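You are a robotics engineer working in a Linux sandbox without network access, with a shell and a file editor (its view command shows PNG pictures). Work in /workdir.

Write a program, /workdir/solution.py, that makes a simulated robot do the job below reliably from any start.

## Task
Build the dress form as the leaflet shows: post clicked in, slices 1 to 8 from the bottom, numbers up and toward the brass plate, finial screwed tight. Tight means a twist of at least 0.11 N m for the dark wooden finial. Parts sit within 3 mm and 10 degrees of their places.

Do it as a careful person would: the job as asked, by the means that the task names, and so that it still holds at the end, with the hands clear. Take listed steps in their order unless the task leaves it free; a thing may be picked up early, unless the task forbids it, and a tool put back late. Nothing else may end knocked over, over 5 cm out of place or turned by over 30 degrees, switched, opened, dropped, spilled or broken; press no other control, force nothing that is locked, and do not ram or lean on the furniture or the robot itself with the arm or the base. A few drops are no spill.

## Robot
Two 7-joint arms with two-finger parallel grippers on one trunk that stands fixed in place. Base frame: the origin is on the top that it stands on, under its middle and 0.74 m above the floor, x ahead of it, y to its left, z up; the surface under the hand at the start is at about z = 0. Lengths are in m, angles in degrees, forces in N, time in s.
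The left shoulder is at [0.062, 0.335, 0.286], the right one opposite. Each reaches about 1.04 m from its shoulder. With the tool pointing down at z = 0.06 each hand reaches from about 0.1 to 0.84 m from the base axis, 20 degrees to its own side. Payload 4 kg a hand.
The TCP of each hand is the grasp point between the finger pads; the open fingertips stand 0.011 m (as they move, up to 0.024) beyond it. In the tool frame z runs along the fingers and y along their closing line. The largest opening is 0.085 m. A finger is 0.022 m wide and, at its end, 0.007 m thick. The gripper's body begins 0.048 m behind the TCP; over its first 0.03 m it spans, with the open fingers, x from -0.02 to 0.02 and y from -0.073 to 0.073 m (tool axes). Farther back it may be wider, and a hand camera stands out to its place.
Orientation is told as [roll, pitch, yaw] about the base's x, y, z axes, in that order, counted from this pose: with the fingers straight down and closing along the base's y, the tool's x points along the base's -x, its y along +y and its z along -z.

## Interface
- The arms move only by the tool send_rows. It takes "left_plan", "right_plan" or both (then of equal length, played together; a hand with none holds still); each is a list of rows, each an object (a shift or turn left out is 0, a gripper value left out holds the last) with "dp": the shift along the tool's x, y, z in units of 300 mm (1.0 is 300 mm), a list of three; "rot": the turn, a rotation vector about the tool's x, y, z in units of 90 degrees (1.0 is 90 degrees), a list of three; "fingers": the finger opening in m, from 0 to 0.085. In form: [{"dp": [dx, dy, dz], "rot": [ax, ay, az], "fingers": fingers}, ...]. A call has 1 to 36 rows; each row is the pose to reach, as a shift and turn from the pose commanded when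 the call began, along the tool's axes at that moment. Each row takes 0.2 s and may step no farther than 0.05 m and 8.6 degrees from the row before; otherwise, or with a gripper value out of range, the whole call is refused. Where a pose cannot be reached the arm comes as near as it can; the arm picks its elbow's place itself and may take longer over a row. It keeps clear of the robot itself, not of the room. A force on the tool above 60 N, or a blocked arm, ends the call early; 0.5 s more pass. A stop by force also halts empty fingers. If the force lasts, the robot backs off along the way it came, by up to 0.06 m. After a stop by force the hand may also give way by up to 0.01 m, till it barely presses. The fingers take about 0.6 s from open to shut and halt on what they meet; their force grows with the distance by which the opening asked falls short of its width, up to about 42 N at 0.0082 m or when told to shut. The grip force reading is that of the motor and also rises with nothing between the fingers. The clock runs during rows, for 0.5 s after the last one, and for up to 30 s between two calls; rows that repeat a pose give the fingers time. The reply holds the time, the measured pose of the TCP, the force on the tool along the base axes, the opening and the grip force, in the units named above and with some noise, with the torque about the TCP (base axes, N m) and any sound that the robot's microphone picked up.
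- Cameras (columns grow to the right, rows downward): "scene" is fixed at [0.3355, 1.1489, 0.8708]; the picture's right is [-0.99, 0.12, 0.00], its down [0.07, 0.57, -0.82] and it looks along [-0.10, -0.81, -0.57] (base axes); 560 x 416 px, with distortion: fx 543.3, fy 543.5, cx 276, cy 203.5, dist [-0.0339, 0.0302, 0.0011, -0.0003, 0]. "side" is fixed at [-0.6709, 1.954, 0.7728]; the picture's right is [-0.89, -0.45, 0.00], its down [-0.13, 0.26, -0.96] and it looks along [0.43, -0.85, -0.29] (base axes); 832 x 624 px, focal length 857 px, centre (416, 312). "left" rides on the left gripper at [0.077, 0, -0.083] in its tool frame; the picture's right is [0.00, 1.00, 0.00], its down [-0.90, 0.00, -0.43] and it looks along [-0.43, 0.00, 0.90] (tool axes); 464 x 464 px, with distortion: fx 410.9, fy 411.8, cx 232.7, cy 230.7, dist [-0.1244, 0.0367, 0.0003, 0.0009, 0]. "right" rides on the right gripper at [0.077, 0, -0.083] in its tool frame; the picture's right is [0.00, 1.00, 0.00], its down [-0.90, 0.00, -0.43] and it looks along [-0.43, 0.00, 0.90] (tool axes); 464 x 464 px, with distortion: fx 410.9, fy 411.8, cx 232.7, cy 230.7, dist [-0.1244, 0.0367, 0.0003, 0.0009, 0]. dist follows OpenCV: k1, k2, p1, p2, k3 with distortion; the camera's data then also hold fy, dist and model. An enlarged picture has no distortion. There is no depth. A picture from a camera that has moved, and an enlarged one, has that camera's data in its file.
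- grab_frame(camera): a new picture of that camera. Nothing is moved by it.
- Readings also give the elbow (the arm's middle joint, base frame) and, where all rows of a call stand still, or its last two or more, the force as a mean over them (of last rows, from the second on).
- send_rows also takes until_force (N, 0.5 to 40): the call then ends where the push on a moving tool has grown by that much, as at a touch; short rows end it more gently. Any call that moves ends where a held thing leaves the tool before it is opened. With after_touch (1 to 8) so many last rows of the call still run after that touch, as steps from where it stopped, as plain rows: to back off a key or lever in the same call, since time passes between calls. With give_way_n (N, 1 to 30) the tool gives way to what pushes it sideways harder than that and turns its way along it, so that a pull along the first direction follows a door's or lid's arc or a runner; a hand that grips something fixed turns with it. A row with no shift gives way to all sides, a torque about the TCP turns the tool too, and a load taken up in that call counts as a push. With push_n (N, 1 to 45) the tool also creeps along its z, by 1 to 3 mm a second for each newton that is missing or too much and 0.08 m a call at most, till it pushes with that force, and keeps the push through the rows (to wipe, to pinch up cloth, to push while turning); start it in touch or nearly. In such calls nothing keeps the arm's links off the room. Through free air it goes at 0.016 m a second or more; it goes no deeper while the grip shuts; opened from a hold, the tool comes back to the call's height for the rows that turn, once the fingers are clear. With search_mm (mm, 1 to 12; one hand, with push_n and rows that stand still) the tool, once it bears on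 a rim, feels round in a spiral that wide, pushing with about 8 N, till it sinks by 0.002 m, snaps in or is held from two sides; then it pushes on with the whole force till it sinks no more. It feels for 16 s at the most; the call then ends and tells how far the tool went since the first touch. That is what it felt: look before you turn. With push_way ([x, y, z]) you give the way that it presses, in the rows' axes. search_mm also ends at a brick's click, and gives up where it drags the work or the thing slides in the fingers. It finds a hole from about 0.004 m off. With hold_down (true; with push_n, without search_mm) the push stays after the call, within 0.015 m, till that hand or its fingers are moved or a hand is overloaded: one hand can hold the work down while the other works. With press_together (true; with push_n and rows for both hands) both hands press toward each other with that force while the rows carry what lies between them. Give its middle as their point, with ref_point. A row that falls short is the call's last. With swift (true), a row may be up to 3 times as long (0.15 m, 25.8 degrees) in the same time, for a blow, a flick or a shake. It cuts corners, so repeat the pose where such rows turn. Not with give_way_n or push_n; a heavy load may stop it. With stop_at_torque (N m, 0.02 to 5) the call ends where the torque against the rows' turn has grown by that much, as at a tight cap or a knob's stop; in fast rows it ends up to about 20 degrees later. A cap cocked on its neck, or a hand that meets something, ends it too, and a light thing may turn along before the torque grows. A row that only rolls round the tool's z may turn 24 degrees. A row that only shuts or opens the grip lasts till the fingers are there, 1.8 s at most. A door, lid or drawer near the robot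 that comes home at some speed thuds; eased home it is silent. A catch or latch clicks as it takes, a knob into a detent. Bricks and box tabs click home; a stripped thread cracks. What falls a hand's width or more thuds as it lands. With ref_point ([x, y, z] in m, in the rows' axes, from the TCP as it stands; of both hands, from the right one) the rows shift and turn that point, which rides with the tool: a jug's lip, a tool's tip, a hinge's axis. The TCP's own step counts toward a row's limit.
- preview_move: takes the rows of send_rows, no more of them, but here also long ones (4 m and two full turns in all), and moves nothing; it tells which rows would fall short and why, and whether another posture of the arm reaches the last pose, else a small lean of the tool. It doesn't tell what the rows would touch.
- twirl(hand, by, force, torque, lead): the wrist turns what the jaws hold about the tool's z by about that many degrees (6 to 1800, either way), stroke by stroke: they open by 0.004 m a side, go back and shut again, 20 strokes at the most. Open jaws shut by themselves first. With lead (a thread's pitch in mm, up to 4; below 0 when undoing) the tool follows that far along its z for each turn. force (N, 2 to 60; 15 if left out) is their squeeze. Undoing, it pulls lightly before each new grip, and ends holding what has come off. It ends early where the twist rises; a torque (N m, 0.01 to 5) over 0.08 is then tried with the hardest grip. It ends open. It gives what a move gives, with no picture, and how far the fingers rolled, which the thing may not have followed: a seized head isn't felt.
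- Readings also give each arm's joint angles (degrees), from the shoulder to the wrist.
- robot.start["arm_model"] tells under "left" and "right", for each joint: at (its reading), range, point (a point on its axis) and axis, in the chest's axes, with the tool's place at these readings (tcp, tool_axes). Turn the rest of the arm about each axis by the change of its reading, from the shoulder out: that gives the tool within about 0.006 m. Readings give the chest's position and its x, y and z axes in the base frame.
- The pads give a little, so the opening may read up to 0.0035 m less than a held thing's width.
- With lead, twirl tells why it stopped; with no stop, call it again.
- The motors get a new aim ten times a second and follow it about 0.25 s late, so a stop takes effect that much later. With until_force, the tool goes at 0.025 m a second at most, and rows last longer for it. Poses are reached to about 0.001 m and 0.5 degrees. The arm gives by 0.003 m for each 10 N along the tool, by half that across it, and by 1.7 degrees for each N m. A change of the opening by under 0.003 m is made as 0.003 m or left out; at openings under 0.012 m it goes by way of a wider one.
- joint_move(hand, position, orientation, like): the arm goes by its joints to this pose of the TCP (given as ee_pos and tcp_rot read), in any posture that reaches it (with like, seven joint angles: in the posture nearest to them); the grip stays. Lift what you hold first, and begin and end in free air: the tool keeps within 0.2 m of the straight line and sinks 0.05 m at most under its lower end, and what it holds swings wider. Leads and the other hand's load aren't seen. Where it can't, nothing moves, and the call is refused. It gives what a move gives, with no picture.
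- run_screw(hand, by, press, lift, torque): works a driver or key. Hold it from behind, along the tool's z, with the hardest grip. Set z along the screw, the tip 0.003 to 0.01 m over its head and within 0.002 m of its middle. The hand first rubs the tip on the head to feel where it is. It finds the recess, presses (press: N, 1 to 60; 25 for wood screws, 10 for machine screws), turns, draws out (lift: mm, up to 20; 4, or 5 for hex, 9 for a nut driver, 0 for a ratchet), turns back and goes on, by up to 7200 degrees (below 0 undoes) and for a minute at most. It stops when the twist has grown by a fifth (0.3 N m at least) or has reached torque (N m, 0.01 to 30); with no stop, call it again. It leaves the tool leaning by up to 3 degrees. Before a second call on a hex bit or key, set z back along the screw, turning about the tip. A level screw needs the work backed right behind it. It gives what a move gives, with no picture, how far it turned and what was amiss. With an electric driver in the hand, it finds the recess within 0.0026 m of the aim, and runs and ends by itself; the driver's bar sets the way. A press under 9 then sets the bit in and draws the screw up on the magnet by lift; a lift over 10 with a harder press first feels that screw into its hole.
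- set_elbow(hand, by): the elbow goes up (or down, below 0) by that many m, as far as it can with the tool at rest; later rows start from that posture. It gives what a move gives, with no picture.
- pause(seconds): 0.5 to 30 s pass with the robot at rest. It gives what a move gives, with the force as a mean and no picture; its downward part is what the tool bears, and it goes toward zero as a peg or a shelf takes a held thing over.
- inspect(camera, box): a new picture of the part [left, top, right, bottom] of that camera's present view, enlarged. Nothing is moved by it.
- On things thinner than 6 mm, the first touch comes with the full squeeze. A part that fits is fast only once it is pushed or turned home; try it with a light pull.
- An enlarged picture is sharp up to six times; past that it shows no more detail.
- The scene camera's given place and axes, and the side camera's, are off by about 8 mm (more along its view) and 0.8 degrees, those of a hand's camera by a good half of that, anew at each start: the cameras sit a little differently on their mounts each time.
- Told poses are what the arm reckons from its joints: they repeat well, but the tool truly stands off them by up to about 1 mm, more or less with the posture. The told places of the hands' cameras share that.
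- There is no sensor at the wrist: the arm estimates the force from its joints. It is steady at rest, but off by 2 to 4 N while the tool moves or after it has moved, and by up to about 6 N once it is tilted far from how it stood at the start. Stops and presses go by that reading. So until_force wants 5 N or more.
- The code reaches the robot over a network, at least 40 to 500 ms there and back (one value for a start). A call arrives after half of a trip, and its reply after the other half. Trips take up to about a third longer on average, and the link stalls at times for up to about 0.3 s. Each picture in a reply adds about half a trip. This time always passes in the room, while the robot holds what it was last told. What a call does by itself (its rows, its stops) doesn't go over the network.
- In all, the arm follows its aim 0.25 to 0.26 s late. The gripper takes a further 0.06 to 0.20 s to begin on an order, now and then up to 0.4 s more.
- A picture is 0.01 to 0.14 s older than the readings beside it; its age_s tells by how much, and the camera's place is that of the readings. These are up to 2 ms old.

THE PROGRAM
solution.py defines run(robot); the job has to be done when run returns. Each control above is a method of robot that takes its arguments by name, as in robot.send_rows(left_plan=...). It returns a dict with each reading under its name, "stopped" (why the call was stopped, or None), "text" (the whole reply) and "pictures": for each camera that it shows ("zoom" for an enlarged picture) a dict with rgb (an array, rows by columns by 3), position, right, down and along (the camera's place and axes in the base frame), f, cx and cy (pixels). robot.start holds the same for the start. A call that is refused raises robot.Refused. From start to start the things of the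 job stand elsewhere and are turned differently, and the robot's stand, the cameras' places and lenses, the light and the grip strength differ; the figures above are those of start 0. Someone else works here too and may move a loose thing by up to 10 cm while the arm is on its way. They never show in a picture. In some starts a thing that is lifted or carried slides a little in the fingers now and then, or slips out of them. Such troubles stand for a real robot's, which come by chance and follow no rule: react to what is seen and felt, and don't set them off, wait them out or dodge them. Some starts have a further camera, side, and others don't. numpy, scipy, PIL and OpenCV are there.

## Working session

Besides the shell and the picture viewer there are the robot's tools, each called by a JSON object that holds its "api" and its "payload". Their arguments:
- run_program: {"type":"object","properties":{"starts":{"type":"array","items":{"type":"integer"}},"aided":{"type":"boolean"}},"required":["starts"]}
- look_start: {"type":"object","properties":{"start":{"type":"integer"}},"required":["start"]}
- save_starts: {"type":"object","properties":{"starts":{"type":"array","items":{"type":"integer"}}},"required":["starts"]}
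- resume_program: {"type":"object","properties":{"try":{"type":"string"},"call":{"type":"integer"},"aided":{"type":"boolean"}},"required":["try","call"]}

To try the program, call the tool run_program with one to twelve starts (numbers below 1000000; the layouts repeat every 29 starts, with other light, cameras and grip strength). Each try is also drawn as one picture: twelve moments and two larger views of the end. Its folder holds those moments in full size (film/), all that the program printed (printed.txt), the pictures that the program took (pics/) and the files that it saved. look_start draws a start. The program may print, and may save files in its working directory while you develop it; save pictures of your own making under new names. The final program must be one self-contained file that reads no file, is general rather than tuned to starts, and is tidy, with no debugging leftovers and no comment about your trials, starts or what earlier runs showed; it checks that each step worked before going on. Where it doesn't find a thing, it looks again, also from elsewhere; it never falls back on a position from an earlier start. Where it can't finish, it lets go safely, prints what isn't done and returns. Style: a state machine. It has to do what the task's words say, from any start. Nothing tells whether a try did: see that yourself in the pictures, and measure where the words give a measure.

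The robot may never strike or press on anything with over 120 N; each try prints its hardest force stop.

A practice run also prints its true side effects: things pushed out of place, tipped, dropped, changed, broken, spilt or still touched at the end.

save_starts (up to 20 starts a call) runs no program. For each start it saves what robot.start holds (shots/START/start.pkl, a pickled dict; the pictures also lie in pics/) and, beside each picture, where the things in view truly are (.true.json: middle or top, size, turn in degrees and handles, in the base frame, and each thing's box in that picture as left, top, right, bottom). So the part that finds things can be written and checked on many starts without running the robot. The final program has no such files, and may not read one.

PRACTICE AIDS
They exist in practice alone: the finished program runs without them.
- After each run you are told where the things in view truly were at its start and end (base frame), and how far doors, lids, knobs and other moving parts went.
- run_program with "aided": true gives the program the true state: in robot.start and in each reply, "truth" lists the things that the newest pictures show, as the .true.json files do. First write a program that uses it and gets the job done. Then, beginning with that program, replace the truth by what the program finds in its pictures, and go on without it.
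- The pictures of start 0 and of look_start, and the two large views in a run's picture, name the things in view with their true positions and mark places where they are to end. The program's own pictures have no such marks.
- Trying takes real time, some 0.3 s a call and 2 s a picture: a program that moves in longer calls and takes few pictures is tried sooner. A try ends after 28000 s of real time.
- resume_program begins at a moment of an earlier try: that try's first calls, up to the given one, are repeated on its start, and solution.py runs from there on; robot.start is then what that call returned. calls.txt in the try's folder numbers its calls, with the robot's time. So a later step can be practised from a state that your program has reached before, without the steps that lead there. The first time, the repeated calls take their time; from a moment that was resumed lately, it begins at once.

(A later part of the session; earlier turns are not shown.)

```bash
cd /workdir && ls src && wc -l src/*.py && cat final.sh mk.sh && cat src/k_*.py
```

```text
a_geometry.py
b_kinematics.py
c_arm.py
d_camera.py
dev.py
e_shapes.py
f_fitting.py
g_finding.py
h_table.py
i_looking.py
j_planning.py
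k_job.py
   154 src/a_geometry.py
   133 src/b_kinematics.py
   224 src/c_arm.py
   106 src/d_camera.py
    66 src/dev.py
   132 src/e_shapes.py
   130 src/f_fitting.py
   282 src/g_finding.py
   141 src/h_table.py
   148 src/i_looking.py
   301 src/j_planning.py
   432 src/k_job.py
  2249 total
#!/bin/bash
cd /workdir; cat src/[a-z]_*.py | grep -v '# DEV$' > solution.py; python3 -m py_compile solution.py && date
#!/bin/bash
cd /workdir; cat src/[a-z]_*.py src/dev.py $1 > solution.py; python3 -m py_compile solution.py && date


# --------------------------------------------------------------------------------------------------------------
# The job, as a state machine: each state does one step, checks it, and returns the next state
# --------------------------------------------------------------------------------------------------------------

TOUCH, BEARING = 7.0, 15.0
SQUEEZE = 0.009
PUSHES = (18, 25, 32, 39, 45, 45)
TWIST, MOST_TURNING, LAST_TURN = 0.14, 2700, 12
FINIAL_HOLD = 0.0324
PLAIN_POSTURE = (0, 20, 0, 90, 0, 70, 0)  # Near to these joint angles the shoulder keeps still while the wrist rolls.
MOST_TROUBLES, MOST_RESTS = 9, 6

# Where to try for a hole (mm), along the camera's view, in which it judges less well, and across it.
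PROBES = sorted(((0.5 * i, 0.8 * j) for i in range(-7, 8) for j in range(-2, 3) if (i + j) % 2 == 0),
                key=lambda probe: np.hypot(probe[0] / 2, probe[1]))[:21]

# How a held part may have slid (mm) and tipped (degrees) between the pads.
SLIPS = [(0, 0), (4, 0), (-4, 0), (8, 0), (-8, 0), (12, 0), (6, 12), (6, -12), (16, 0), (14, 12), (14, -12)]


def without_spin(old, body):
    """The body's pose, turned about its own axis so as to be as like the old pose as it can be."""
    return pose(swing_onto(old[:3, 2], body.pose[:3, 2]) @ old[:3, :3], body.pose[:3, 3])


class Job:
    def __init__(self, robot):
        self.crew = Crew(robot)
        self.table, self.planner = self.crew.table, Planner(self.crew)
        self.name, self.plan, self.arm = 'post', None, self.crew.right
        self.on_part = self.width = self.squeezed_to = self.seated = None
        self.troubles = self.rests = self.searches = 0
        self.last_seen = np.array([0.37, 0.1])
        self.form_in_doubt = self.tight = False

    def run(self, state):
        while state:
            snapshot(self, state)  # DEV
            try:
                state = state()
            except Trouble as trouble:
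                print(f'{self.name}: {trouble}')
                log('TROUBLE', self.name, trouble)  # DEV
                self.troubles += 1
                state = self.recover if self.troubles < MOST_TROUBLES else self.give_up

    @property
    def shape(self):
        return SHAPES[self.name]

    @property
    def held(self):
        return Body(self.shape, self.arm.tool @ inverse(self.on_part))

    @property
    def holding(self):
        return self.on_part is not None and self.arm.opening > self.squeezed_to + 3 * MM

    @property
    def clicked(self):
        return any(re.search('snap|click', sound) for sound in self.arm.link.sounds)

    def close_up(self, body):
        return self.arm.camera.shoot(body.middle, np.linalg.norm(body.shape.half[[0, 2]]) + 0.012)

    def hold(self, on_part):
        """Note how the hand holds the part; None when it is empty."""
        self.on_part, self.arm.load = on_part, np.zeros((0, 4))
        if on_part is not None:
            points = apply(inverse(on_part), self.shape.points[::len(self.shape.points) // 60])
            self.arm.load = np.column_stack([points, np.full(len(points), 2 * MM)])

    def check_hold(self):
        if not self.holding:
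            raise Trouble('it slipped out of the fingers')

    def look_in_hand(self, covers=()):
        """Measure how the part lies in the fingers."""
        self.check_hold()
        tool, shape = self.arm.tool, POST_END if self.name == 'post' else self.shape
        before, pads = Body(shape, self.held.pose), tool @ pose(place=(0, 0, 0.012))
        play = (0.002, 0.0005, 0.002, 0.5, 4, 0.5) if self.name == 'post' else (0.004, 0.001, 0.004, 4, 8, 4)
        picture, fits = self.close_up(before), []
        for slide, tip in SLIPS:
            tipped = pads @ pose(turn(Y, tip)) @ inverse(pads) @ before.pose
            body = Body(shape, shifted(tipped, -slide * MM * before.pose[:3, 2]))
            fits.append(fit(body, [picture], play, NARROWING[1:], covers, about=pads))
            if body.match > 0.75:
                break
        body = fit(max(fits, key=lambda body: body.match), [picture], play, NARROWING[3:], covers, about=pads)
        log('in hand', round(body.match, 2), (body.middle - before.middle) @ tool[:3, :3] * 1000, rotation_vector((inverse(before.pose) @ body.pose)[:3, :3]))  # DEV
        seen_as('hand', picture, body)  # DEV
        if body.match < 0.4:
            raise Trouble('it is not seen in the fingers')
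        self.hold(inverse(without_spin(before.pose, body) if self.name in ROUND else body.pose) @ tool)

    def sink(self, goal, step, force=TOUCH):
        """Go gently straight to the goal, or to a touch before it. Returns how far above it the hand is."""
        self.arm.glide(goal, step=step, until_force=force)
        return self.arm.tool[2, 3] - goal[2, 3]

    def let_go(self):
        self.arm.grip(max(self.width + RELEASE + MM, 0.02))
        self.hold(None)

    def seen_at(self, frame):
        """The part as the hand's camera sees it close to that pose on the form, or None."""
        expected = Body(self.shape, frame)
        picture, covers = self.close_up(expected), [body for body in self.table.form if body.shape is not self.shape]
        body = fit(Body(self.shape, frame), [picture], (0.005, 0.005, 0.005, 2, 2, 10), covers=covers)
        seen_as('seated', picture, body)  # DEV
        log('SEATED', self.name, round(body.match, 2), (body.middle - expected.middle) * 1000, rotation_vector((inverse(frame) @ body.pose)[:3, :3]))  # DEV
        return body if body.match > 0.4 and np.linalg.norm(body.middle - expected.middle) < 4 * MM else None

    # The states

    def look_around(self):
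        """Calibrate each camera, and survey the table on its side."""
        crew, table = self.crew, self.table
        for self.arm in (crew.right, crew.left):
            if not self.arm.calibrated:
                crew.calibrate(self.arm)
                log('cal', self.arm.name, self.arm.camera.correction[:3, 3], rotation_vector(self.arm.camera.correction[:3, :3]), table.foot.pose[:3, 3])  # DEV
            if not table.leaflet:
                crew.find_leaflet(self.arm)
            if self.arm.name in table.unseen:
                crew.survey(self.arm, np.array([0.37, table.middle + 0.24 * self.arm.side]), 70 * self.arm.side)
                del table.unseen[self.arm.name]
        table.unseen.clear()
        return self.choose

    def choose(self):
        """Plan the next carry of the part whose turn it is."""
        waiting = [name for name in SEATS if name not in self.table.built]
        if self.form_in_doubt:
            return self.check_form
        if not waiting:
            return self.finish if self.tight else self.screw_on
        self.name = waiting[0]
        if self.name not in self.table.loose:
            return self.search
        body = self.table.loose[self.name]
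        self.last_seen = body.middle[:2]
        self.plan = self.planner.plan(self.name, body) or self.planner.out_of_corner(self.name, body)
        if not self.plan and self.troubles > 1 and self.rests < MOST_RESTS:
            return self.slide
        if not self.plan or (self.plan.rest is not None and self.rests >= MOST_RESTS):
            del self.table.loose[self.name]
            raise Trouble('there is no way to take it')
        self.arm = self.plan.arm
        log('PLAN', self.name, self.arm.name, 'lean', round(np.degrees(np.arctan2(self.plan.grasp.on_part[2, 0], -self.plan.grasp.on_part[2, 2]))), 'cost', round(self.plan.cost), 'rest', None if self.plan.rest is None else self.plan.rest[:3, 3], self.plan.grasp.on_part[:3, 3] * 1000, self.plan.grasp.opening)  # DEV
        return self.approach

    def search(self):
        """Look for the part: where it last was, and then all over the table, from changing sides."""
        table = self.table
        places = [(0.37, 0.24), (0.37, -0.24), (0.3, 0), (0.4, 0.45), (0.4, -0.45), (0.18, 0.15), (0.18, -0.15)]
        places = [np.array([x, table.middle + y]) for x, y in places]
        places = [self.last_seen] + sorted(places, key=lambda place: np.linalg.norm(place - self.last_seen))
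        for place in places:
            self.searches += 1
            self.arm = self.crew.nearest(place)
            with suppress(NoWay):
                self.crew.survey(self.arm, place, self.arm.side * (70, 0, -60, 110)[self.searches % 4])
            if self.name in table.loose:
                return self.choose
        table.loose.clear()
        raise Trouble('it was not found')

    def slide(self):
        """Drag a part that the fingers cannot get round to where it has more room."""
        paths = self.planner.slides(self.name, self.table.loose[self.name])
        self.rests += 1
        if not paths:
            del self.table.loose[self.name]
            raise Trouble('it is hemmed in')
        arm = self.arm = self.crew.nearest(self.last_seen)
        arm.grip(0)
        _, start, end = paths[self.crew.travel(arm, paths)]
        del self.table.loose[self.name]
        arm.glide(shifted(start, 0.025 * Z))
        if self.sink(shifted(start, -5 * MM * Z), 0.003) < 15 * MM:
            arm.press(shifted(arm.aim, (end - start)[:3, 3]), TOUCH, step=0.004)
        arm.glide(shifted(arm.aim, HOVER * Z), opening=0.06)
        self.last_seen = end[:2, 3]
        return self.search

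    def approach(self):
        """Go over the part, and see that it still lies where it did."""
        table, arm, grasp = self.table, self.arm, self.plan.grasp
        known = table.loose[self.name]
        self.planner.tried.append((self.name, grasp.tool))
        arm.grip(grasp.opening)
        self.crew.travel(arm, [[backed(grasp.tool, HOVER), grasp.tool]])
        picture, covers = self.close_up(known), table.bodies(self.name)
        tilting = 0.02 if self.name == 'post' else 5
        body = Body(self.shape, known.pose)
        for rising, reaches in ((0.0005, NARROWING), (0.0001, NARROWING[3:])):
            table.settle(fit(body, [picture], (0.01, 0.01, rising, tilting, tilting, 10), reaches, covers))
        seen_as('look', picture, body)  # DEV
        change = (body.pose if self.name.startswith('slice') else without_spin(known.pose, body)) @ inverse(known.pose)
        log('look', round(body.match, 2), (body.middle - known.middle) * 1000, rotation_vector(change[:3, :3]), 'tilt', round(body.tilt))  # DEV
        table.loose[self.name], grasp.tool = body, change @ grasp.tool
        off = np.linalg.norm(body.middle - known.middle) > 6 * MM
        if body.match < (0.7 if off else 0.5):
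            del table.loose[self.name]
        if off or self.name not in table.loose:
            raise Trouble('it does not lie where it did')
        return self.take

    def take(self):
        """Close the fingers on the part and lift it."""
        arm, grasp, taper = self.arm, self.plan.grasp, self.shape.taper
        del self.table.loose[self.name]
        arm.glide(backed(grasp.tool, 0.04))
        reached = self.sink(grasp.tool, 0.005) < 2.5 * MM
        self.squeezed_to = grasp.width - taper / 2 - SQUEEZE if self.name != 'post' else 0
        if reached:
            arm.grip(self.squeezed_to)
        if not (reached and -4 * MM - 0.6 * taper < arm.opening - grasp.width < 3 * MM):
            arm.grip(grasp.opening)
            arm.glide(backed(grasp.tool, HOVER))
            raise Trouble('the fingers did not get hold of it')
        self.width = arm.opening
        self.hold(grasp.on_part)
        arm.glide(shifted(grasp.tool, 0.01 * Z), shifted(grasp.tool, HOVER * Z), step=0.012)
        self.check_hold()
        if self.plan.rest is None:
            self.look_in_hand()
            return self.carry
        self.rests += 1
        return self.put_down

    def put_down(self):
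        """Put the part down on its rest, or else back where it lay, to take it anew."""
        table, arm, grasp = self.table, self.arm, self.plan.grasp
        tool = grasp.tool if self.plan.rest is None else self.plan.rest @ grasp.on_part
        self.crew.travel(arm, [self.planner.rest_path(tool)])
        self.last_seen = tool[:2, 3]
        self.check_hold()
        with suppress(Trouble):
            self.look_in_hand()
        points = apply(tool @ inverse(self.on_part), self.shape.points)
        tool = shifted(tool, (table.floor(points, -3 * MM) - points[:, 2]).max(initial=0) * Z)
        arm.glide(shifted(tool, 0.012 * Z))
        self.sink(shifted(tool, -0.5 * MM * Z), 0.002)
        body = table.settled(self.name, self.held)
        self.let_go()
        arm.glide(backed(arm.aim, HOVER))
        picture = self.close_up(body)
        fit(body, [picture], (0.02, 0.02, 0.001, 0.5, 0.5, 20), covers=table.bodies())
        log('put down', round(body.match, 2), body.middle, body.tilt)  # DEV
        seen_as('rest', picture, body)  # DEV
        if body.match > 0.6:
            table.loose[self.name] = table.settle(body)
        return self.choose

    def carry(self):
        """Bring the part to the form, and see exactly where the post's tip, or the foot's slot, is."""
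        table, arm, name = self.table, self.arm, self.name
        goals = seat_poses(name, table.seat(name))
        costs = self.planner.goal_costs(name, [Grasp(arm.tool, self.on_part, self.width, 0, 0)], goals, 4 * MM)[0]
        if not np.isfinite(costs.min()) or abs((self.on_part - self.plan.grasp.on_part)[2, 3]) > 0.011:
            raise Trouble('it has shifted too far in the fingers')
        goals = goals[costs <= costs.min() + 30]
        seated = goals[self.crew.travel(arm, [self.planner.seat_path(name, goal, self.on_part) for goal in goals])]
        self.look_in_hand(table.form)
        self.form_in_doubt, foot = True, table.foot
        if name == 'post':
            picture = arm.camera.shoot(foot.middle, 0.07)
            seen = fit(Body(foot.shape, foot.pose), [picture], (0.005, 0.005, 2e-4, 0.05, 0.05, 3), covers=[self.held])
        else:
            picture = arm.camera.shoot(apply(foot.pose, (0, 0, POST_TOP - 0.011)), 0.028)
            seen = find_post_top(picture, foot.pose, table.built, self.held)
        stands = pose(turn(Z, heading(seen.pose[:3, 0])), np.append(seen.middle[:2], foot.pose[2, 3]))
        seen_as('top', picture, seen)  # DEV
        log('top', round(seen.match, 2), (stands - foot.pose)[:3, 3] * 1000, round(heading((inverse(foot.pose) @ stands)[:3, 0]), 1))  # DEV
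        if seen.match < 0.5:
            raise Trouble('the form is not seen where it stood')
        self.seated = stands @ inverse(foot.pose) @ seated
        foot.pose = between(foot.pose, stands, 0.5)
        return self.click_in if name == 'post' else self.thread

    def over(self, top, height, offset=(0, 0, 0)):
        """The tool pose that holds the part as on its seat, but with its underside that far over the top."""
        return shifted(self.seated @ self.on_part, (top + height - SEATS[self.name]) * Z + offset)

    def feel_in(self, top, depth):
        """Lower the part by the depth past the top; where it bears on the rim, lift it and try again close by."""
        aside = unit((self.seated @ self.on_part)[:3, 1] * (1, 1, 0))
        self.arm.glide(self.over(top, OVER_TIP))
        for ahead, side in PROBES:
            offset = MM * (ahead * np.cross(aside, Z) + side * aside)
            self.look_in_hand(self.table.form)
            self.arm.glide(self.over(top, 0.006, offset), self.over(top, 0.0025, offset), step=0.008)
            if self.sink(self.over(top, -depth, offset), 0.0015) < 2 * MM:
                self.seated = shifted(self.seated, offset)
                return
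            log('blocked at', self.held.pose[:3, 3], offset)  # DEV
            self.arm.glide(self.over(top, 0.008, offset), step=0.01)
        raise Trouble('it does not go in')

    def click_in(self):
        """Bring the tenon into the foot's slot, and push, harder and harder, till it is heard to click."""
        arm = self.arm
        arm.link.sounds.clear()
        self.feel_in(SHAPES['foot'].height, 0.012)
        self.sink(self.over(SEATS['post'], 0), 0.002)
        for force in PUSHES:
            arm.press(arm.aim, force, rest=8)
            if self.clicked:
                log('snap at', force, self.held.pose[:3, 3])  # DEV
                return self.leave
        arm.glide(shifted(arm.aim, -0.015 * Z), arm.aim, step=MM)
        if not self.clicked:
            raise Trouble('it did not click in')
        return self.leave

    def thread(self):
        """Lower the part over the post's tip and down to its seat."""
        seat = SEATS[self.name]
        self.feel_in(POST_TOP, min(0.03, POST_TOP - seat))
        for _ in range(3):
            if self.sink(self.over(seat, -MM), 0.005) < 7 * MM:
                return self.leave
            log('jammed at', self.held.pose[:3, 3])  # DEV
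            self.look_in_hand(self.table.form)
            self.arm.glide(self.over(self.held.pose[2, 3], 2 * MM), step=0.003)
        raise Trouble('it does not go down the post')

    def leave(self):
        """Let go, draw back, and see that the part sits on its seat."""
        self.let_go()
        self.arm.glide(withdrawn(self.arm.aim), step=0.015)
        self.last_seen = self.seated[:2, 3]
        if not self.seen_at(self.seated):
            raise Trouble('it is not seen on its seat')
        self.form_in_doubt = False
        return self.tick_off

    def tick_off(self):
        self.table.built.append(self.name)
        self.troubles = self.rests = 0
        return self.choose

    def check_form(self):
        """After a trouble at the form: see where it stands, and whether the part has come to its seat after all."""
        table, name = self.table, self.name
        self.form_in_doubt = False
        self.arm = self.crew.find_form(self.arm)
        log('form at', table.foot.pose[:3, 3], heading(table.foot.pose[:3, 0]), table.foot.match)  # DEV
        if name not in table.missing():
            return self.choose
        if name == 'post':
            return self.tick_off if self.clicked else self.choose
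        body = Body(self.shape, table.seat(name))
        place, picture = body.middle, self.close_up(body)
        fit(body, [picture], (0.005, 0.005, 0.003, 2, 2, 10), covers=table.form)
        seen_as('check', picture, body)  # DEV
        there = likeness(name, body, [picture]) > SURE and np.linalg.norm(body.middle - place) < 8 * MM
        return self.tick_off if there else self.choose

    def screw_on(self):
        """Take the finial from straight above, and run it down the thread."""
        arm, seat = self.arm, self.table.seat('finial')
        tools = [seat @ pose(hand_axes(azimuth, 0), FINIAL_HOLD * Z) for azimuth in range(0, 360, 30)]
        arm.grip(0.045)
        tool = tools[self.crew.travel(arm, [[withdrawn(tool)] for tool in tools], PLAIN_POSTURE)]
        self.form_in_doubt = True
        finial = self.seen_at(seat) or self.seen_at(shifted(seat, -THREAD_LENGTH * Z))
        if not finial:
            self.table.built.remove('finial')
            raise Trouble('it is not seen on the post')
        self.seated = pose(seat[:3, :3], np.append(finial.middle[:2], seat[2, 3] - THREAD_LENGTH))
        if self.sink(shifted(tool, finial.middle - Body(self.shape, seat).middle), 0.005) > 2.5 * MM:
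            raise Trouble('the fingers do not get round it')
        arm.twirl(MOST_TURNING, TWIST)
        return self.tighten

    def tighten(self):
        """Turn the finial on a little, bearing down so that the form cannot follow, and try that it takes the twist."""
        arm = self.arm
        arm.grip(0)
        taut = arm.opening > 0.02
        if taut:
            arm.press(arm.aim, BEARING, rest=4)
            arm.press(arm.aim @ pose(turn(Z, LAST_TURN)), BEARING, rest=3)
            arm.grip(0.04)
            taut = arm.twirl(30, TWIST)
        arm.grip(0.045)
        arm.glide(withdrawn(arm.aim), step=0.015)
        if not (taut and self.seen_at(self.seated)):
            raise Trouble('it is not screwed down tight')
        self.tight = True
        return self.finish

    def recover(self):
        """Get clear of the form, and put back what the hand holds."""
        table, arm = self.table, self.arm
        if self.on_part is not None and not self.holding:
            self.last_seen = arm.tool[:2, 3]
            self.let_go()
        if self.on_part is None:
            return self.look_around if table.unseen else self.choose
        part = self.held.pose
        if np.linalg.norm((part - table.foot.pose)[:2, 3]) < 0.02:
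            top = SHAPES['foot'].height if self.name == 'post' else POST_TOP
            self.sink(shifted(arm.aim, max(top + OVER_TIP - part[2, 3], 0) * Z), 0.005, 15)
        self.plan.rest = None
        return self.put_down

    def finish(self):
        self.crew.clear_away()
        print('The dress form is built.')

    def give_up(self):
        """Let go safely, and tell what is not done."""
        for step in (self.recover, self.put_down, self.let_go):
            with suppress(Trouble):
                if self.on_part is not None:
                    step()
        self.crew.clear_away()
        undone = [name for name in SEATS if name not in self.table.built] + ['tightening the finial'] * (not self.tight)
        print('Not done:', ', '.join(undone))


def run(robot):
    robot = Spy(robot)  # DEV
    job = Job(robot)
    job.run(job.look_around)
```

```bash
cd /workdir && cat src/dev.py; cat x_screw.py; cat ed.py; cat lg.sh; ls
```

```text
import pickle, time, os
np.set_printoptions(precision=4, suppress=True, linewidth=200)
_LOG=[None]
def log(*a):
    if _LOG[0] is None: _LOG[0]=open('log.txt','w')
    print(*a,file=_LOG[0],flush=True)
class Spy:
    def __init__(s, robot):
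        s.r = robot; s.start = robot.start; s.Refused = robot.Refused; s.n = 0; s.p = 0
        s.f = open('log.pkl', 'wb'); pickle.dump(('start', {}, robot.start), s.f)
    def note(s, *a):
        pickle.dump(('note', {}, a), s.f); s.f.flush()
    def __getattr__(s, name):
        def call(**k):
            try: r = getattr(s.r, name)(**k)
            except s.Refused as e:
                log('   REFUSED', name, e); pickle.dump(('refused', k, {'text': str(e)}), s.f); raise
            s.n += 1
            q = r
            if name == 'inspect':
                z = r['pictures']['zoom']
                q = {**r, 'pictures': {'zoom': {**z, 'rgb': cv2.imencode('.png', np.asarray(z['rgb']))[1]}}}
            pickle.dump((name, k, q), s.f); s.f.flush()
            if 'left_ee_pos' in r:
                h = k.get('hand') or ('left' if 'left_plan' in k else 'right')
                extra = [l for l in r['text'].split('\n') if l and not l.startswith(('t:', 'left_', 'right_', 'chest')) and 'joints allow' not in l]
                o = {a: b for a, b in k.items() if a not in ('hand', 'left_plan', 'right_plan', 'position', 'orientation', 'like')}
                if 'like' in k: o = 'dq %.0f' % np.abs(np.array(k['like']) - r[h + '_joint angles']).max()
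                log('  ', s.n, name[:5], h[0], r['t'], r[h + '_ee_pos'], r[h + '_tcp_rot'], 'F', r[h + '_force'], 'w', r[h + '_width'], r[h + '_grasp_force'], 'q', [int(x) for x in r[h + '_joint angles']], o or '', extra or '')
            else:
                log('  ', s.n, name, k['camera'][0], k['box'], 'pic', s.p); s.p += 1
            return r
        return call
def seen_as(tag, picture, *bodies):
    with open('fits.pkl', 'ab') as f:
        pickle.dump((tag, picture.number, picture.camera.correction, picture.camera.white, [(next((n for n, s in SHAPES.items() if s is b.shape), None), b.pose.copy(), b.match) for b in bodies]), f)
_init = Picture.__init__
_count = itertools.count()
def _numbered(s, *a):
    _init(s, *a); s.number = next(_count)
Picture.__init__ = _numbered
import io
class _Pickler(pickle.Pickler):
    def persistent_id(s, o):
        if isinstance(o, Shape): return ('shape', next((n for n, x in SHAPES.items() if x is o), 'post'))
        if isinstance(o, type) and globals().get(o.__name__) is o and o.__module__ == Job.__module__: return ('class', o.__name__)
        if isinstance(o, Spy): return ('robot', 0)
        if isinstance(o, np.ndarray) and o.ndim == 3 and o.size > 100000: return ('zeros', o.shape)
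def snapshot(job, state):
    b = io.BytesIO(); _Pickler(b).dump(job); spy = job.crew.left.link.robot
    log('STATE', state.__name__, job.name, spy.n)
    with open('snaps.pkl', 'ab') as f: pickle.dump((spy.n, state.__name__, job.name, b.getvalue()), f)
def snapshots(run):
    f, out = open(f'/workdir/runs/{run}/snaps.pkl', 'rb'), []
    while True:
        try: out.append(pickle.load(f))
        except EOFError: return out
def restore(run, call, robot=None, state=None):
    class U(pickle.Unpickler):
        def persistent_load(s, p): return {'shape': lambda: SHAPES[p[1]], 'class': lambda: globals()[p[1]], 'robot': lambda: robot, 'zeros': lambda: np.zeros(p[1], np.uint8)}[p[0]]()
    n, name, _, data = next(e for e in snapshots(run) if e[0] == call and state in (None, e[1]))
    if robot: robot.n = call
    job = U(io.BytesIO(data)).load()
    return job, getattr(job, name)

def run(robot):
    robot = Spy(robot)
    job, st = restore('025_start164', 398, robot, 'screw_on')
    job.crew.left.link.readings = robot.start
    job.run(st)
def sub(p,*pairs):
    p='/workdir/src/'+p if '/' not in p else p
    s=open(p).read()
    for a,b in pairs:
        assert s.count(a)==1,(p,a,s.count(a)); s=s.replace(a,b)
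    open(p,'w').write(s)
#!/bin/bash
# lg.sh run start [from-pattern] [lines]
f=$(ls -d /workdir/runs/$1_start$2)/log.txt
sed -n "/${3:-PLAN}/,\$p" $f | grep -v ' inspect ' | sed -E "s/ q \[[^]]*\]//; s/  +/ /g; s/'push_way': \[[^]]*\],?//; s/([0-9]\.[0-9]{4})[0-9]+/\1/g" | head -${4:-60} | cut -c1-${5:-330}
__pycache__
base0.py
bl.py
ed.py
exp1.py
exp2.py
final.sh
final_v1.py
lab.py
lg.sh
mk.sh
mock.py
my
pics
replay.py
runs
sheet.py
shots
sm.py
solution.py
src
src_before_tidy
start0
t1.py
t10.py
t11.py
t12.py
t13.py
t14.py
t15.py
t16.py
t17.py
t18.py
t19.py
t2.py
t20.py
t21.py
t22.py
t23.py
t24.py
t25.py
t26.py
t27.py
t28.py
t3.py
t30.py
t31.py
t32.py
t33.py
t34.py
t4.py
t40.py
t41.py
t5.py
t6.py
t7.py
t8.py
t9.py
t_kin.py
tt.py
v1.py
vf.py
vg.py
world.py
x_drag.py
x_res.py
x_screw.py
x_screw2.py
x_screw3.py
x_screw4.py
x_screw5.py
x_sq.py
x_twirl.py
```

```bash
cd /workdir && cat src/h_table.py src/i_looking.py
```

```text
# --------------------------------------------------------------------------------------------------------------
# What is known of the table
# --------------------------------------------------------------------------------------------------------------

TABLE_TOP = barrier((0, 0, 0), Z)
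ELBOW_ROOM = 0.68
SEARCHED_SIDEWAYS = 0.6
TALLEST = 0.27
SURE = 0.42


class Table:
    """The form as far as it is built, the loose things about it, and the places that have not been seen yet."""

    def __init__(self):
        self.foot, self.built, self.loose = None, [], {}
        self.leaflet, self.boards, self.pegs, self.clutter = None, [], [], []
        self.unseen = {'all': barrier((0, 0, TALLEST), Z)}
        self.middle, self.far_end = 0.06, 0.68

    def seat(self, name):
        return self.foot.pose @ pose(place=(0, 0, SEATS[name]))

    @property
    def form(self):
        return [self.foot] + stacked(self.foot.pose, self.built) if self.foot else []

    def bodies(self, without=None):
        return self.form + [body for name, body in self.loose.items() if name != without]

    def supports(self):
        """What parts rest on, and fingertips may come very close to."""
        bodies = [body for body in self.form if body.shape is not SHAPES['post']]
        return [TABLE_TOP, *self.boards] + [solid for body in bodies for solid in body.solids]

    def hindrances(self, without=None):
        solids = [barrier((self.far_end, 0, 0), -X), barrier((0, self.middle - ELBOW_ROOM, 0), Y)]
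        solids += [*self.unseen.values(), *self.pegs, *self.clutter] + ([self.leaflet] if self.leaflet else [])
        bodies = self.form[1:2] + [body for name, body in self.loose.items() if name != without]
        return solids + [solid for body in bodies for solid in body.solids]

    def solids(self, without=None):
        return self.supports() + self.hindrances(without)

    def floor(self, points, margin=2 * MM):
        """The height of the table or board under each point; the boards count as wider by the margin."""
        return np.where(distances(points * (1, 1, 0), self.boards) < margin, BOARD_HEIGHT, 0.0)

    def settle(self, body):
        """Take a body that nearly lies flat to lie flat, and one that nearly touches the floor to rest on it."""
        axes = body.pose[:3, :3]
        if min(body.tilt, 180 - body.tilt) < 2.5:
            axes = axes_along(Z * np.sign(axes[2, 2]), axes[:, 0])
            body.pose = pose(axes, body.middle - axes @ body.shape.middle)
        points = apply(body.pose, body.shape.points)
        gap = (points[:, 2] - self.floor(points, -3 * MM)).min()
        if abs(gap) < 3.5 * MM:
            body.pose = shifted(body.pose, -gap * Z)
        return body

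    def settled(self, name, body):
        """How a part comes to lie when it is let go on the floor: one that only slants drops flat."""
        if min(body.tilt, 180 - body.tilt) > (65 if name.startswith('slice') else 20):
            return body
        axes = swing_onto(body.pose[:3, 2], Z * np.sign(body.pose[2, 2])) @ body.pose[:3, :3]
        return resting(body.shape, axes, body.middle, self.floor(body.middle))

    def free_spots(self, name, count):
        """Flat places to put a part down, the roomiest first and well apart."""
        ahead, aside = np.arange(0.22, 0.52, 0.02), self.middle + np.arange(-0.5, 0.51, 0.02)
        grid = np.array(list(itertools.product(ahead, aside, [0])))
        slabs = [Solid(board.frame, (*board.half[:2], 1)) for board in self.boards]
        flat = np.abs(distances(grid, slabs)) > SHAPES[name].half[0] + 0.015
        grid[:, 2] = self.floor(grid)
        room = flat * distances(grid + 0.01 * Z, self.hindrances(name) + self.foot.solids)
        room *= 1 - 0.5 * np.linalg.norm(grid - (0.38, self.middle, 0), axis=1)
        spots = []
        while len(spots) < count and room.max() > 0.045:
            spots.append(grid[room.argmax()])
            room[np.linalg.norm(grid - spots[-1], axis=1) < 0.14] = 0
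        return spots

    def missing(self):
        return [name for name in SEATS if name not in self.built and name not in self.loose]

    def searched(self, picture):
        """The pixels that show the work area, and not the leaflet, the robot or what is on the foot."""
        points = picture.level(0.015)
        area = (np.abs(points[..., 1] - self.middle) < SEARCHED_SIDEWAYS) & (np.abs(points[..., 0] - 0.41) < 0.3)
        for height in np.arange(0.012, TALLEST, 0.02):
            area[area] = distances(picture.level(height)[area], [self.leaflet]) > 0
        on_foot = covered(picture, [Body(PLATE_ALONE, self.foot.pose), *self.form[1:]], 4)
        return area & (picture.open_view > 0) & ~on_foot

    def unexplained(self, picture, margin):
        """The wooden or brass patches of a picture that no known body accounts for."""
        patches = filled(picture.colours['warm'] & self.searched(picture)) > 0
        return patches & ~covered(picture, self.loose.values(), margin)

    def forget_moved(self, picture):
        """Drop the loose things that the picture should show but does not."""
        for name, body in list(self.loose.items()):
            if picture.shows(apply(body.pose, body.shape.rings)).mean() > 0.9:
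                found = fit(Body(body.shape, body.pose), [picture], (0.01, 0.01, 0.001, 3, 3, 30), (2, 1.5, 1, 1),
                            self.bodies(name))
                if found.match < 0.4 or np.linalg.norm(found.middle - body.middle) > 4 * MM:
                    del self.loose[name]

    def note_boards(self, picture):
        for board in find_boards(picture):
            self.boards = [old for old in self.boards if np.linalg.norm(old.frame[:3, 3] - board.frame[:3, 3]) > 0.15]
            self.boards.append(board)

    def note_parts(self, spots, pictures):
        """Recognise the thing at each spot in its close pictures."""
        for spot, close in zip(spots, pictures):
            names = [name for name in COLOURS if name not in self.built and name not in self.loose]
            close = [picture for picture in close if picture.shows(spot)]
            if names and close and distances(spot, [s for body in self.loose.values() for s in body.solids]) > 0:
                sureness, name, body = recognise(spot, close, names)
                if sureness > SURE:
                    self.loose[name] = self.settle(body)

    def note_pegs(self, picture):
        """Small wooden dots with a board's green round them are its pegs."""
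        dots = picture.colours['warm'] & ~covered(picture, self.bodies(), 4)
        for spot, radius in patch_middles(picture, dots, 1.7 * MM):
            spot = picture.on_level(picture.project(spot)[0], (BOARD_HEIGHT + PEG_HEIGHT) / 2)
            ring = picture.project(spot + 0.009 * direction(np.arange(0, 360, 30)))[0]
            green = sample(np.uint8(picture.colours['green']), ring).mean()
            if radius < 4 * MM and green > 0.6 and distances(spot, self.pegs) > 2 * MM:
                self.pegs.append(rod(spot * (1, 1, 0), np.append(spot[:2], PEG_HEIGHT), 3.5 * MM))

    def note_clutter(self, picture):
        """Whatever else shows counts as an obstacle."""
        self.clutter = [solid for solid in self.clutter if not picture.shows(solid.frame[:3, 3])]
        patches = self.unexplained(picture, 2) & ~covered(picture, [self.foot], 3)
        for spot, radius in patch_middles(picture, patches, 5 * MM):
            self.clutter.append(rod(spot * (1, 1, 0), np.append(spot[:2], 0.04), 1.8 * radius))


# --------------------------------------------------------------------------------------------------------------
# The two arms over the table, and how they look at it
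# --------------------------------------------------------------------------------------------------------------

LOOK_DOWN = hand_axes(180, CAMERA_LEAN)
SURVEY_HEIGHT = 0.55


class Crew:
    """Both arms; one works while the other waits high up."""

    def __init__(self, robot):
        link = Link(robot)
        self.left, self.right = self.arms = Arm(link, 'left'), Arm(link, 'right')
        self.table = Table()

    def other(self, arm):
        return self.right if arm is self.left else self.left

    def nearest(self, place):
        return self.left if place[1] > self.table.middle else self.right

    def obstacles(self, arm):
        other = self.other(arm)
        return self.table.solids() + other.kinematics.solids(other.joints)

    def park(self, arm):
        if not arm.parked:
            place = (0.34, arm.side * max(0.4, 0.38 + arm.side * self.table.middle), 0.66)
            arm.travel([[pose(hand_axes(180, 55) @ turn(Z, roll), place)] for roll in (0, 180)], self.obstacles(arm))
            arm.parked, arm.parked_solids = True, arm.kinematics.solids(arm.joints)

    def clear_away(self):
        for arm in self.arms:
            with suppress(Trouble):
                self.park(arm)

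    def travel(self, arm, paths, like=None):
        self.park(self.other(arm))
        return arm.travel(paths, self.obstacles(arm), like)

    def look_at(self, arm, point, distance, attitudes):
        self.travel(arm, [[arm.camera.viewpoint(point, distance, axes)] for axes in attitudes])

    def look_from(self, arm, point, distance, azimuth=0, slant=0):
        """Bring the camera to look at the point from about that azimuth, at that slant off the vertical."""
        self.look_at(arm, point, distance, [turn(direction(azimuth + spare + 90), slant) @ turn(Z, roll) @ LOOK_DOWN
                                            for spare in (0, -35, 35) for roll in (0, -30, 30, -60, 60)])

    def find_foot(self, arm):
        """Look down from one place after another till the foot shows."""
        known = [self.table.foot.middle[:2]] if self.table.foot else []
        for x, y in known + [(0.32, -0.08), (0.28, -0.22), (0.28, 0.08), (0.4, -0.08), (0.3, 0.25), (0.3, -0.35)]:
            self.look_from(arm, np.array([x, y, 0]), SURVEY_HEIGHT - 0.05)
            picture = arm.camera.shoot()
            arm.camera.balance(picture)
            foot = find_foot(picture, self.table.built)
            if foot:
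                return foot
        raise Trouble('the foot was not found')

    def find_form(self, arm):
        """Look aslant at the form from its plate's side, and note where it stands. Returns the arm that saw it."""
        table = self.table
        front = heading(table.foot.pose[:3, :3] @ PLATE)
        for looker, aside in itertools.product((arm, self.other(arm)), (0, -50, 50, -100, 100)):
            with suppress(NoWay):
                self.look_from(looker, table.foot.middle + 0.08 * Z, 0.48, front + aside, 38)
                foot = find_foot(looker.camera.shoot(), table.built)
                if foot:
                    close = looker.camera.shoot(foot.middle, 0.09)
                    table.foot = fit(foot, [close], LEVEL, covers=stacked(foot.pose, table.built))
                    return looker
        raise Trouble('the form was not found')

    def calibrate(self, arm):
        """Find how the camera sits on its mount, from pictures of the foot from several sides."""
        table, camera = self.table, arm.camera
        foot = self.find_foot(arm)
        if not table.foot:
            table.middle = foot.middle[1]
            table.unseen = {'left': Solid(pose(place=(0.4, table.middle + 0.66, 0)), (0.25, 0.5, TALLEST)),
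                            'right': Solid(pose(place=(0.4, table.middle - 0.66, 0)), (0.25, 0.5, TALLEST)),
                            'leaflet': Solid(pose(place=(0.68, table.middle, 0)), (0.2, 0.3, TALLEST)),
                            'middle': barrier((0, 0, 0.05), Z)}
        table.foot, pictures = foot, [camera.shoot(foot.middle, 0.08)]
        for azimuth, lean, distance in ((0, 0, 0.28), (90, 10, 0.3), (90, 45, 0.26), (165, 20, 0.24), (0, 25, 0.2)):
            attitudes = [hand_axes(180 - arm.side * azimuth + spare, lean) for spare in (0, -15, 15)]
            with suppress(NoWay):
                self.look_at(arm, foot.middle, distance, attitudes)
                pictures.append(camera.shoot(foot.middle, 0.08))
        if len(pictures) < 4 or not calibrate(foot, pictures):
            raise Trouble(f'the {arm.name} camera could not be calibrated')
        arm.calibrated = True

    def find_leaflet(self, arm):
        for spread, slant in ((0.11, 12), (0.07, 22), (0.15, 5)):
            pictures = []
            for side in (arm.side, -arm.side):
                axes = turn(X, -side * 100 * spread) @ turn(Y, -slant) @ LOOK_DOWN
                self.look_at(arm, np.array([0.55, self.table.middle, 0.08]), 0.54, [axes])
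                pictures.append(arm.camera.shoot())
            self.table.leaflet = find_leaflet(pictures)
            if self.table.leaflet:
                del self.table.unseen['leaflet']
                self.table.far_end = self.table.leaflet.frame[0, 3] + 0.04
                return
        raise Trouble('the leaflet was not found')

    def survey(self, arm, point, azimuth):
        """Look at the table about a point, from above and then aslant, and bring what is known of it up to date."""
        table, camera = self.table, arm.camera
        point = np.append(point[:2], 0)
        self.look_from(arm, point, SURVEY_HEIGHT)
        above = camera.shoot()
        table.note_boards(above)
        table.forget_moved(above)
        spots = [spot for spot, _ in patch_middles(above, table.unexplained(above, 1), 8 * MM)]
        lines = post_lines(above, table.searched(above)) if 'post' in table.missing() else []
        close = [[camera.shoot(spot, 0.065)] for spot in spots]
        if spots or lines:
            self.look_from(arm, point, SURVEY_HEIGHT - 0.05, azimuth, 28)
            aslant = camera.shoot()
            for spot, pictures in zip(spots, close):
                pictures += [camera.shoot(spot, 0.065)] if aslant.shows(spot) else []
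            table.note_parts(spots, close)
            for picture in itertools.chain(*close):
                table.note_pegs(picture)
            if 'post' in table.missing():
                self.note_post(camera, lines + post_lines(aslant, table.searched(aslant)), [above, aslant])
        table.note_clutter(above)

    def note_post(self, camera, lines, pictures):
        """Try the post lying along each line, and standing in the foot or its holder; confirm the best by its ends."""
        table, covers = self.table, self.table.bodies()
        rated = [fit_lying_post(spot, way, pictures, covers) for spot, way in lines]
        stands = [body.pose @ pose(place=TENON_IN_HOLDER * Z) for name, body in table.loose.items() if name == 'holder']
        for frame in (table.seat('post'), *stands):
            standing = fit(Body(SHAPES['post'], frame), pictures, covers=covers)
            rated.append((standing.match * ends_match(standing.pose, pictures, covers, 0.6), standing))
        for _, body in sorted(rated, key=lambda entry: -entry[0])[:2]:
            ends = [camera.shoot(apply(body.pose, (0, 0, along)), 0.05) for along in (0.035, 0.205)]
            fit(body, pictures + ends, covers=covers)
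            if body.match * ends_match(body.pose, ends, covers, 0.6) > 0.3:
                table.loose['post'] = table.settle(body)
                return
```

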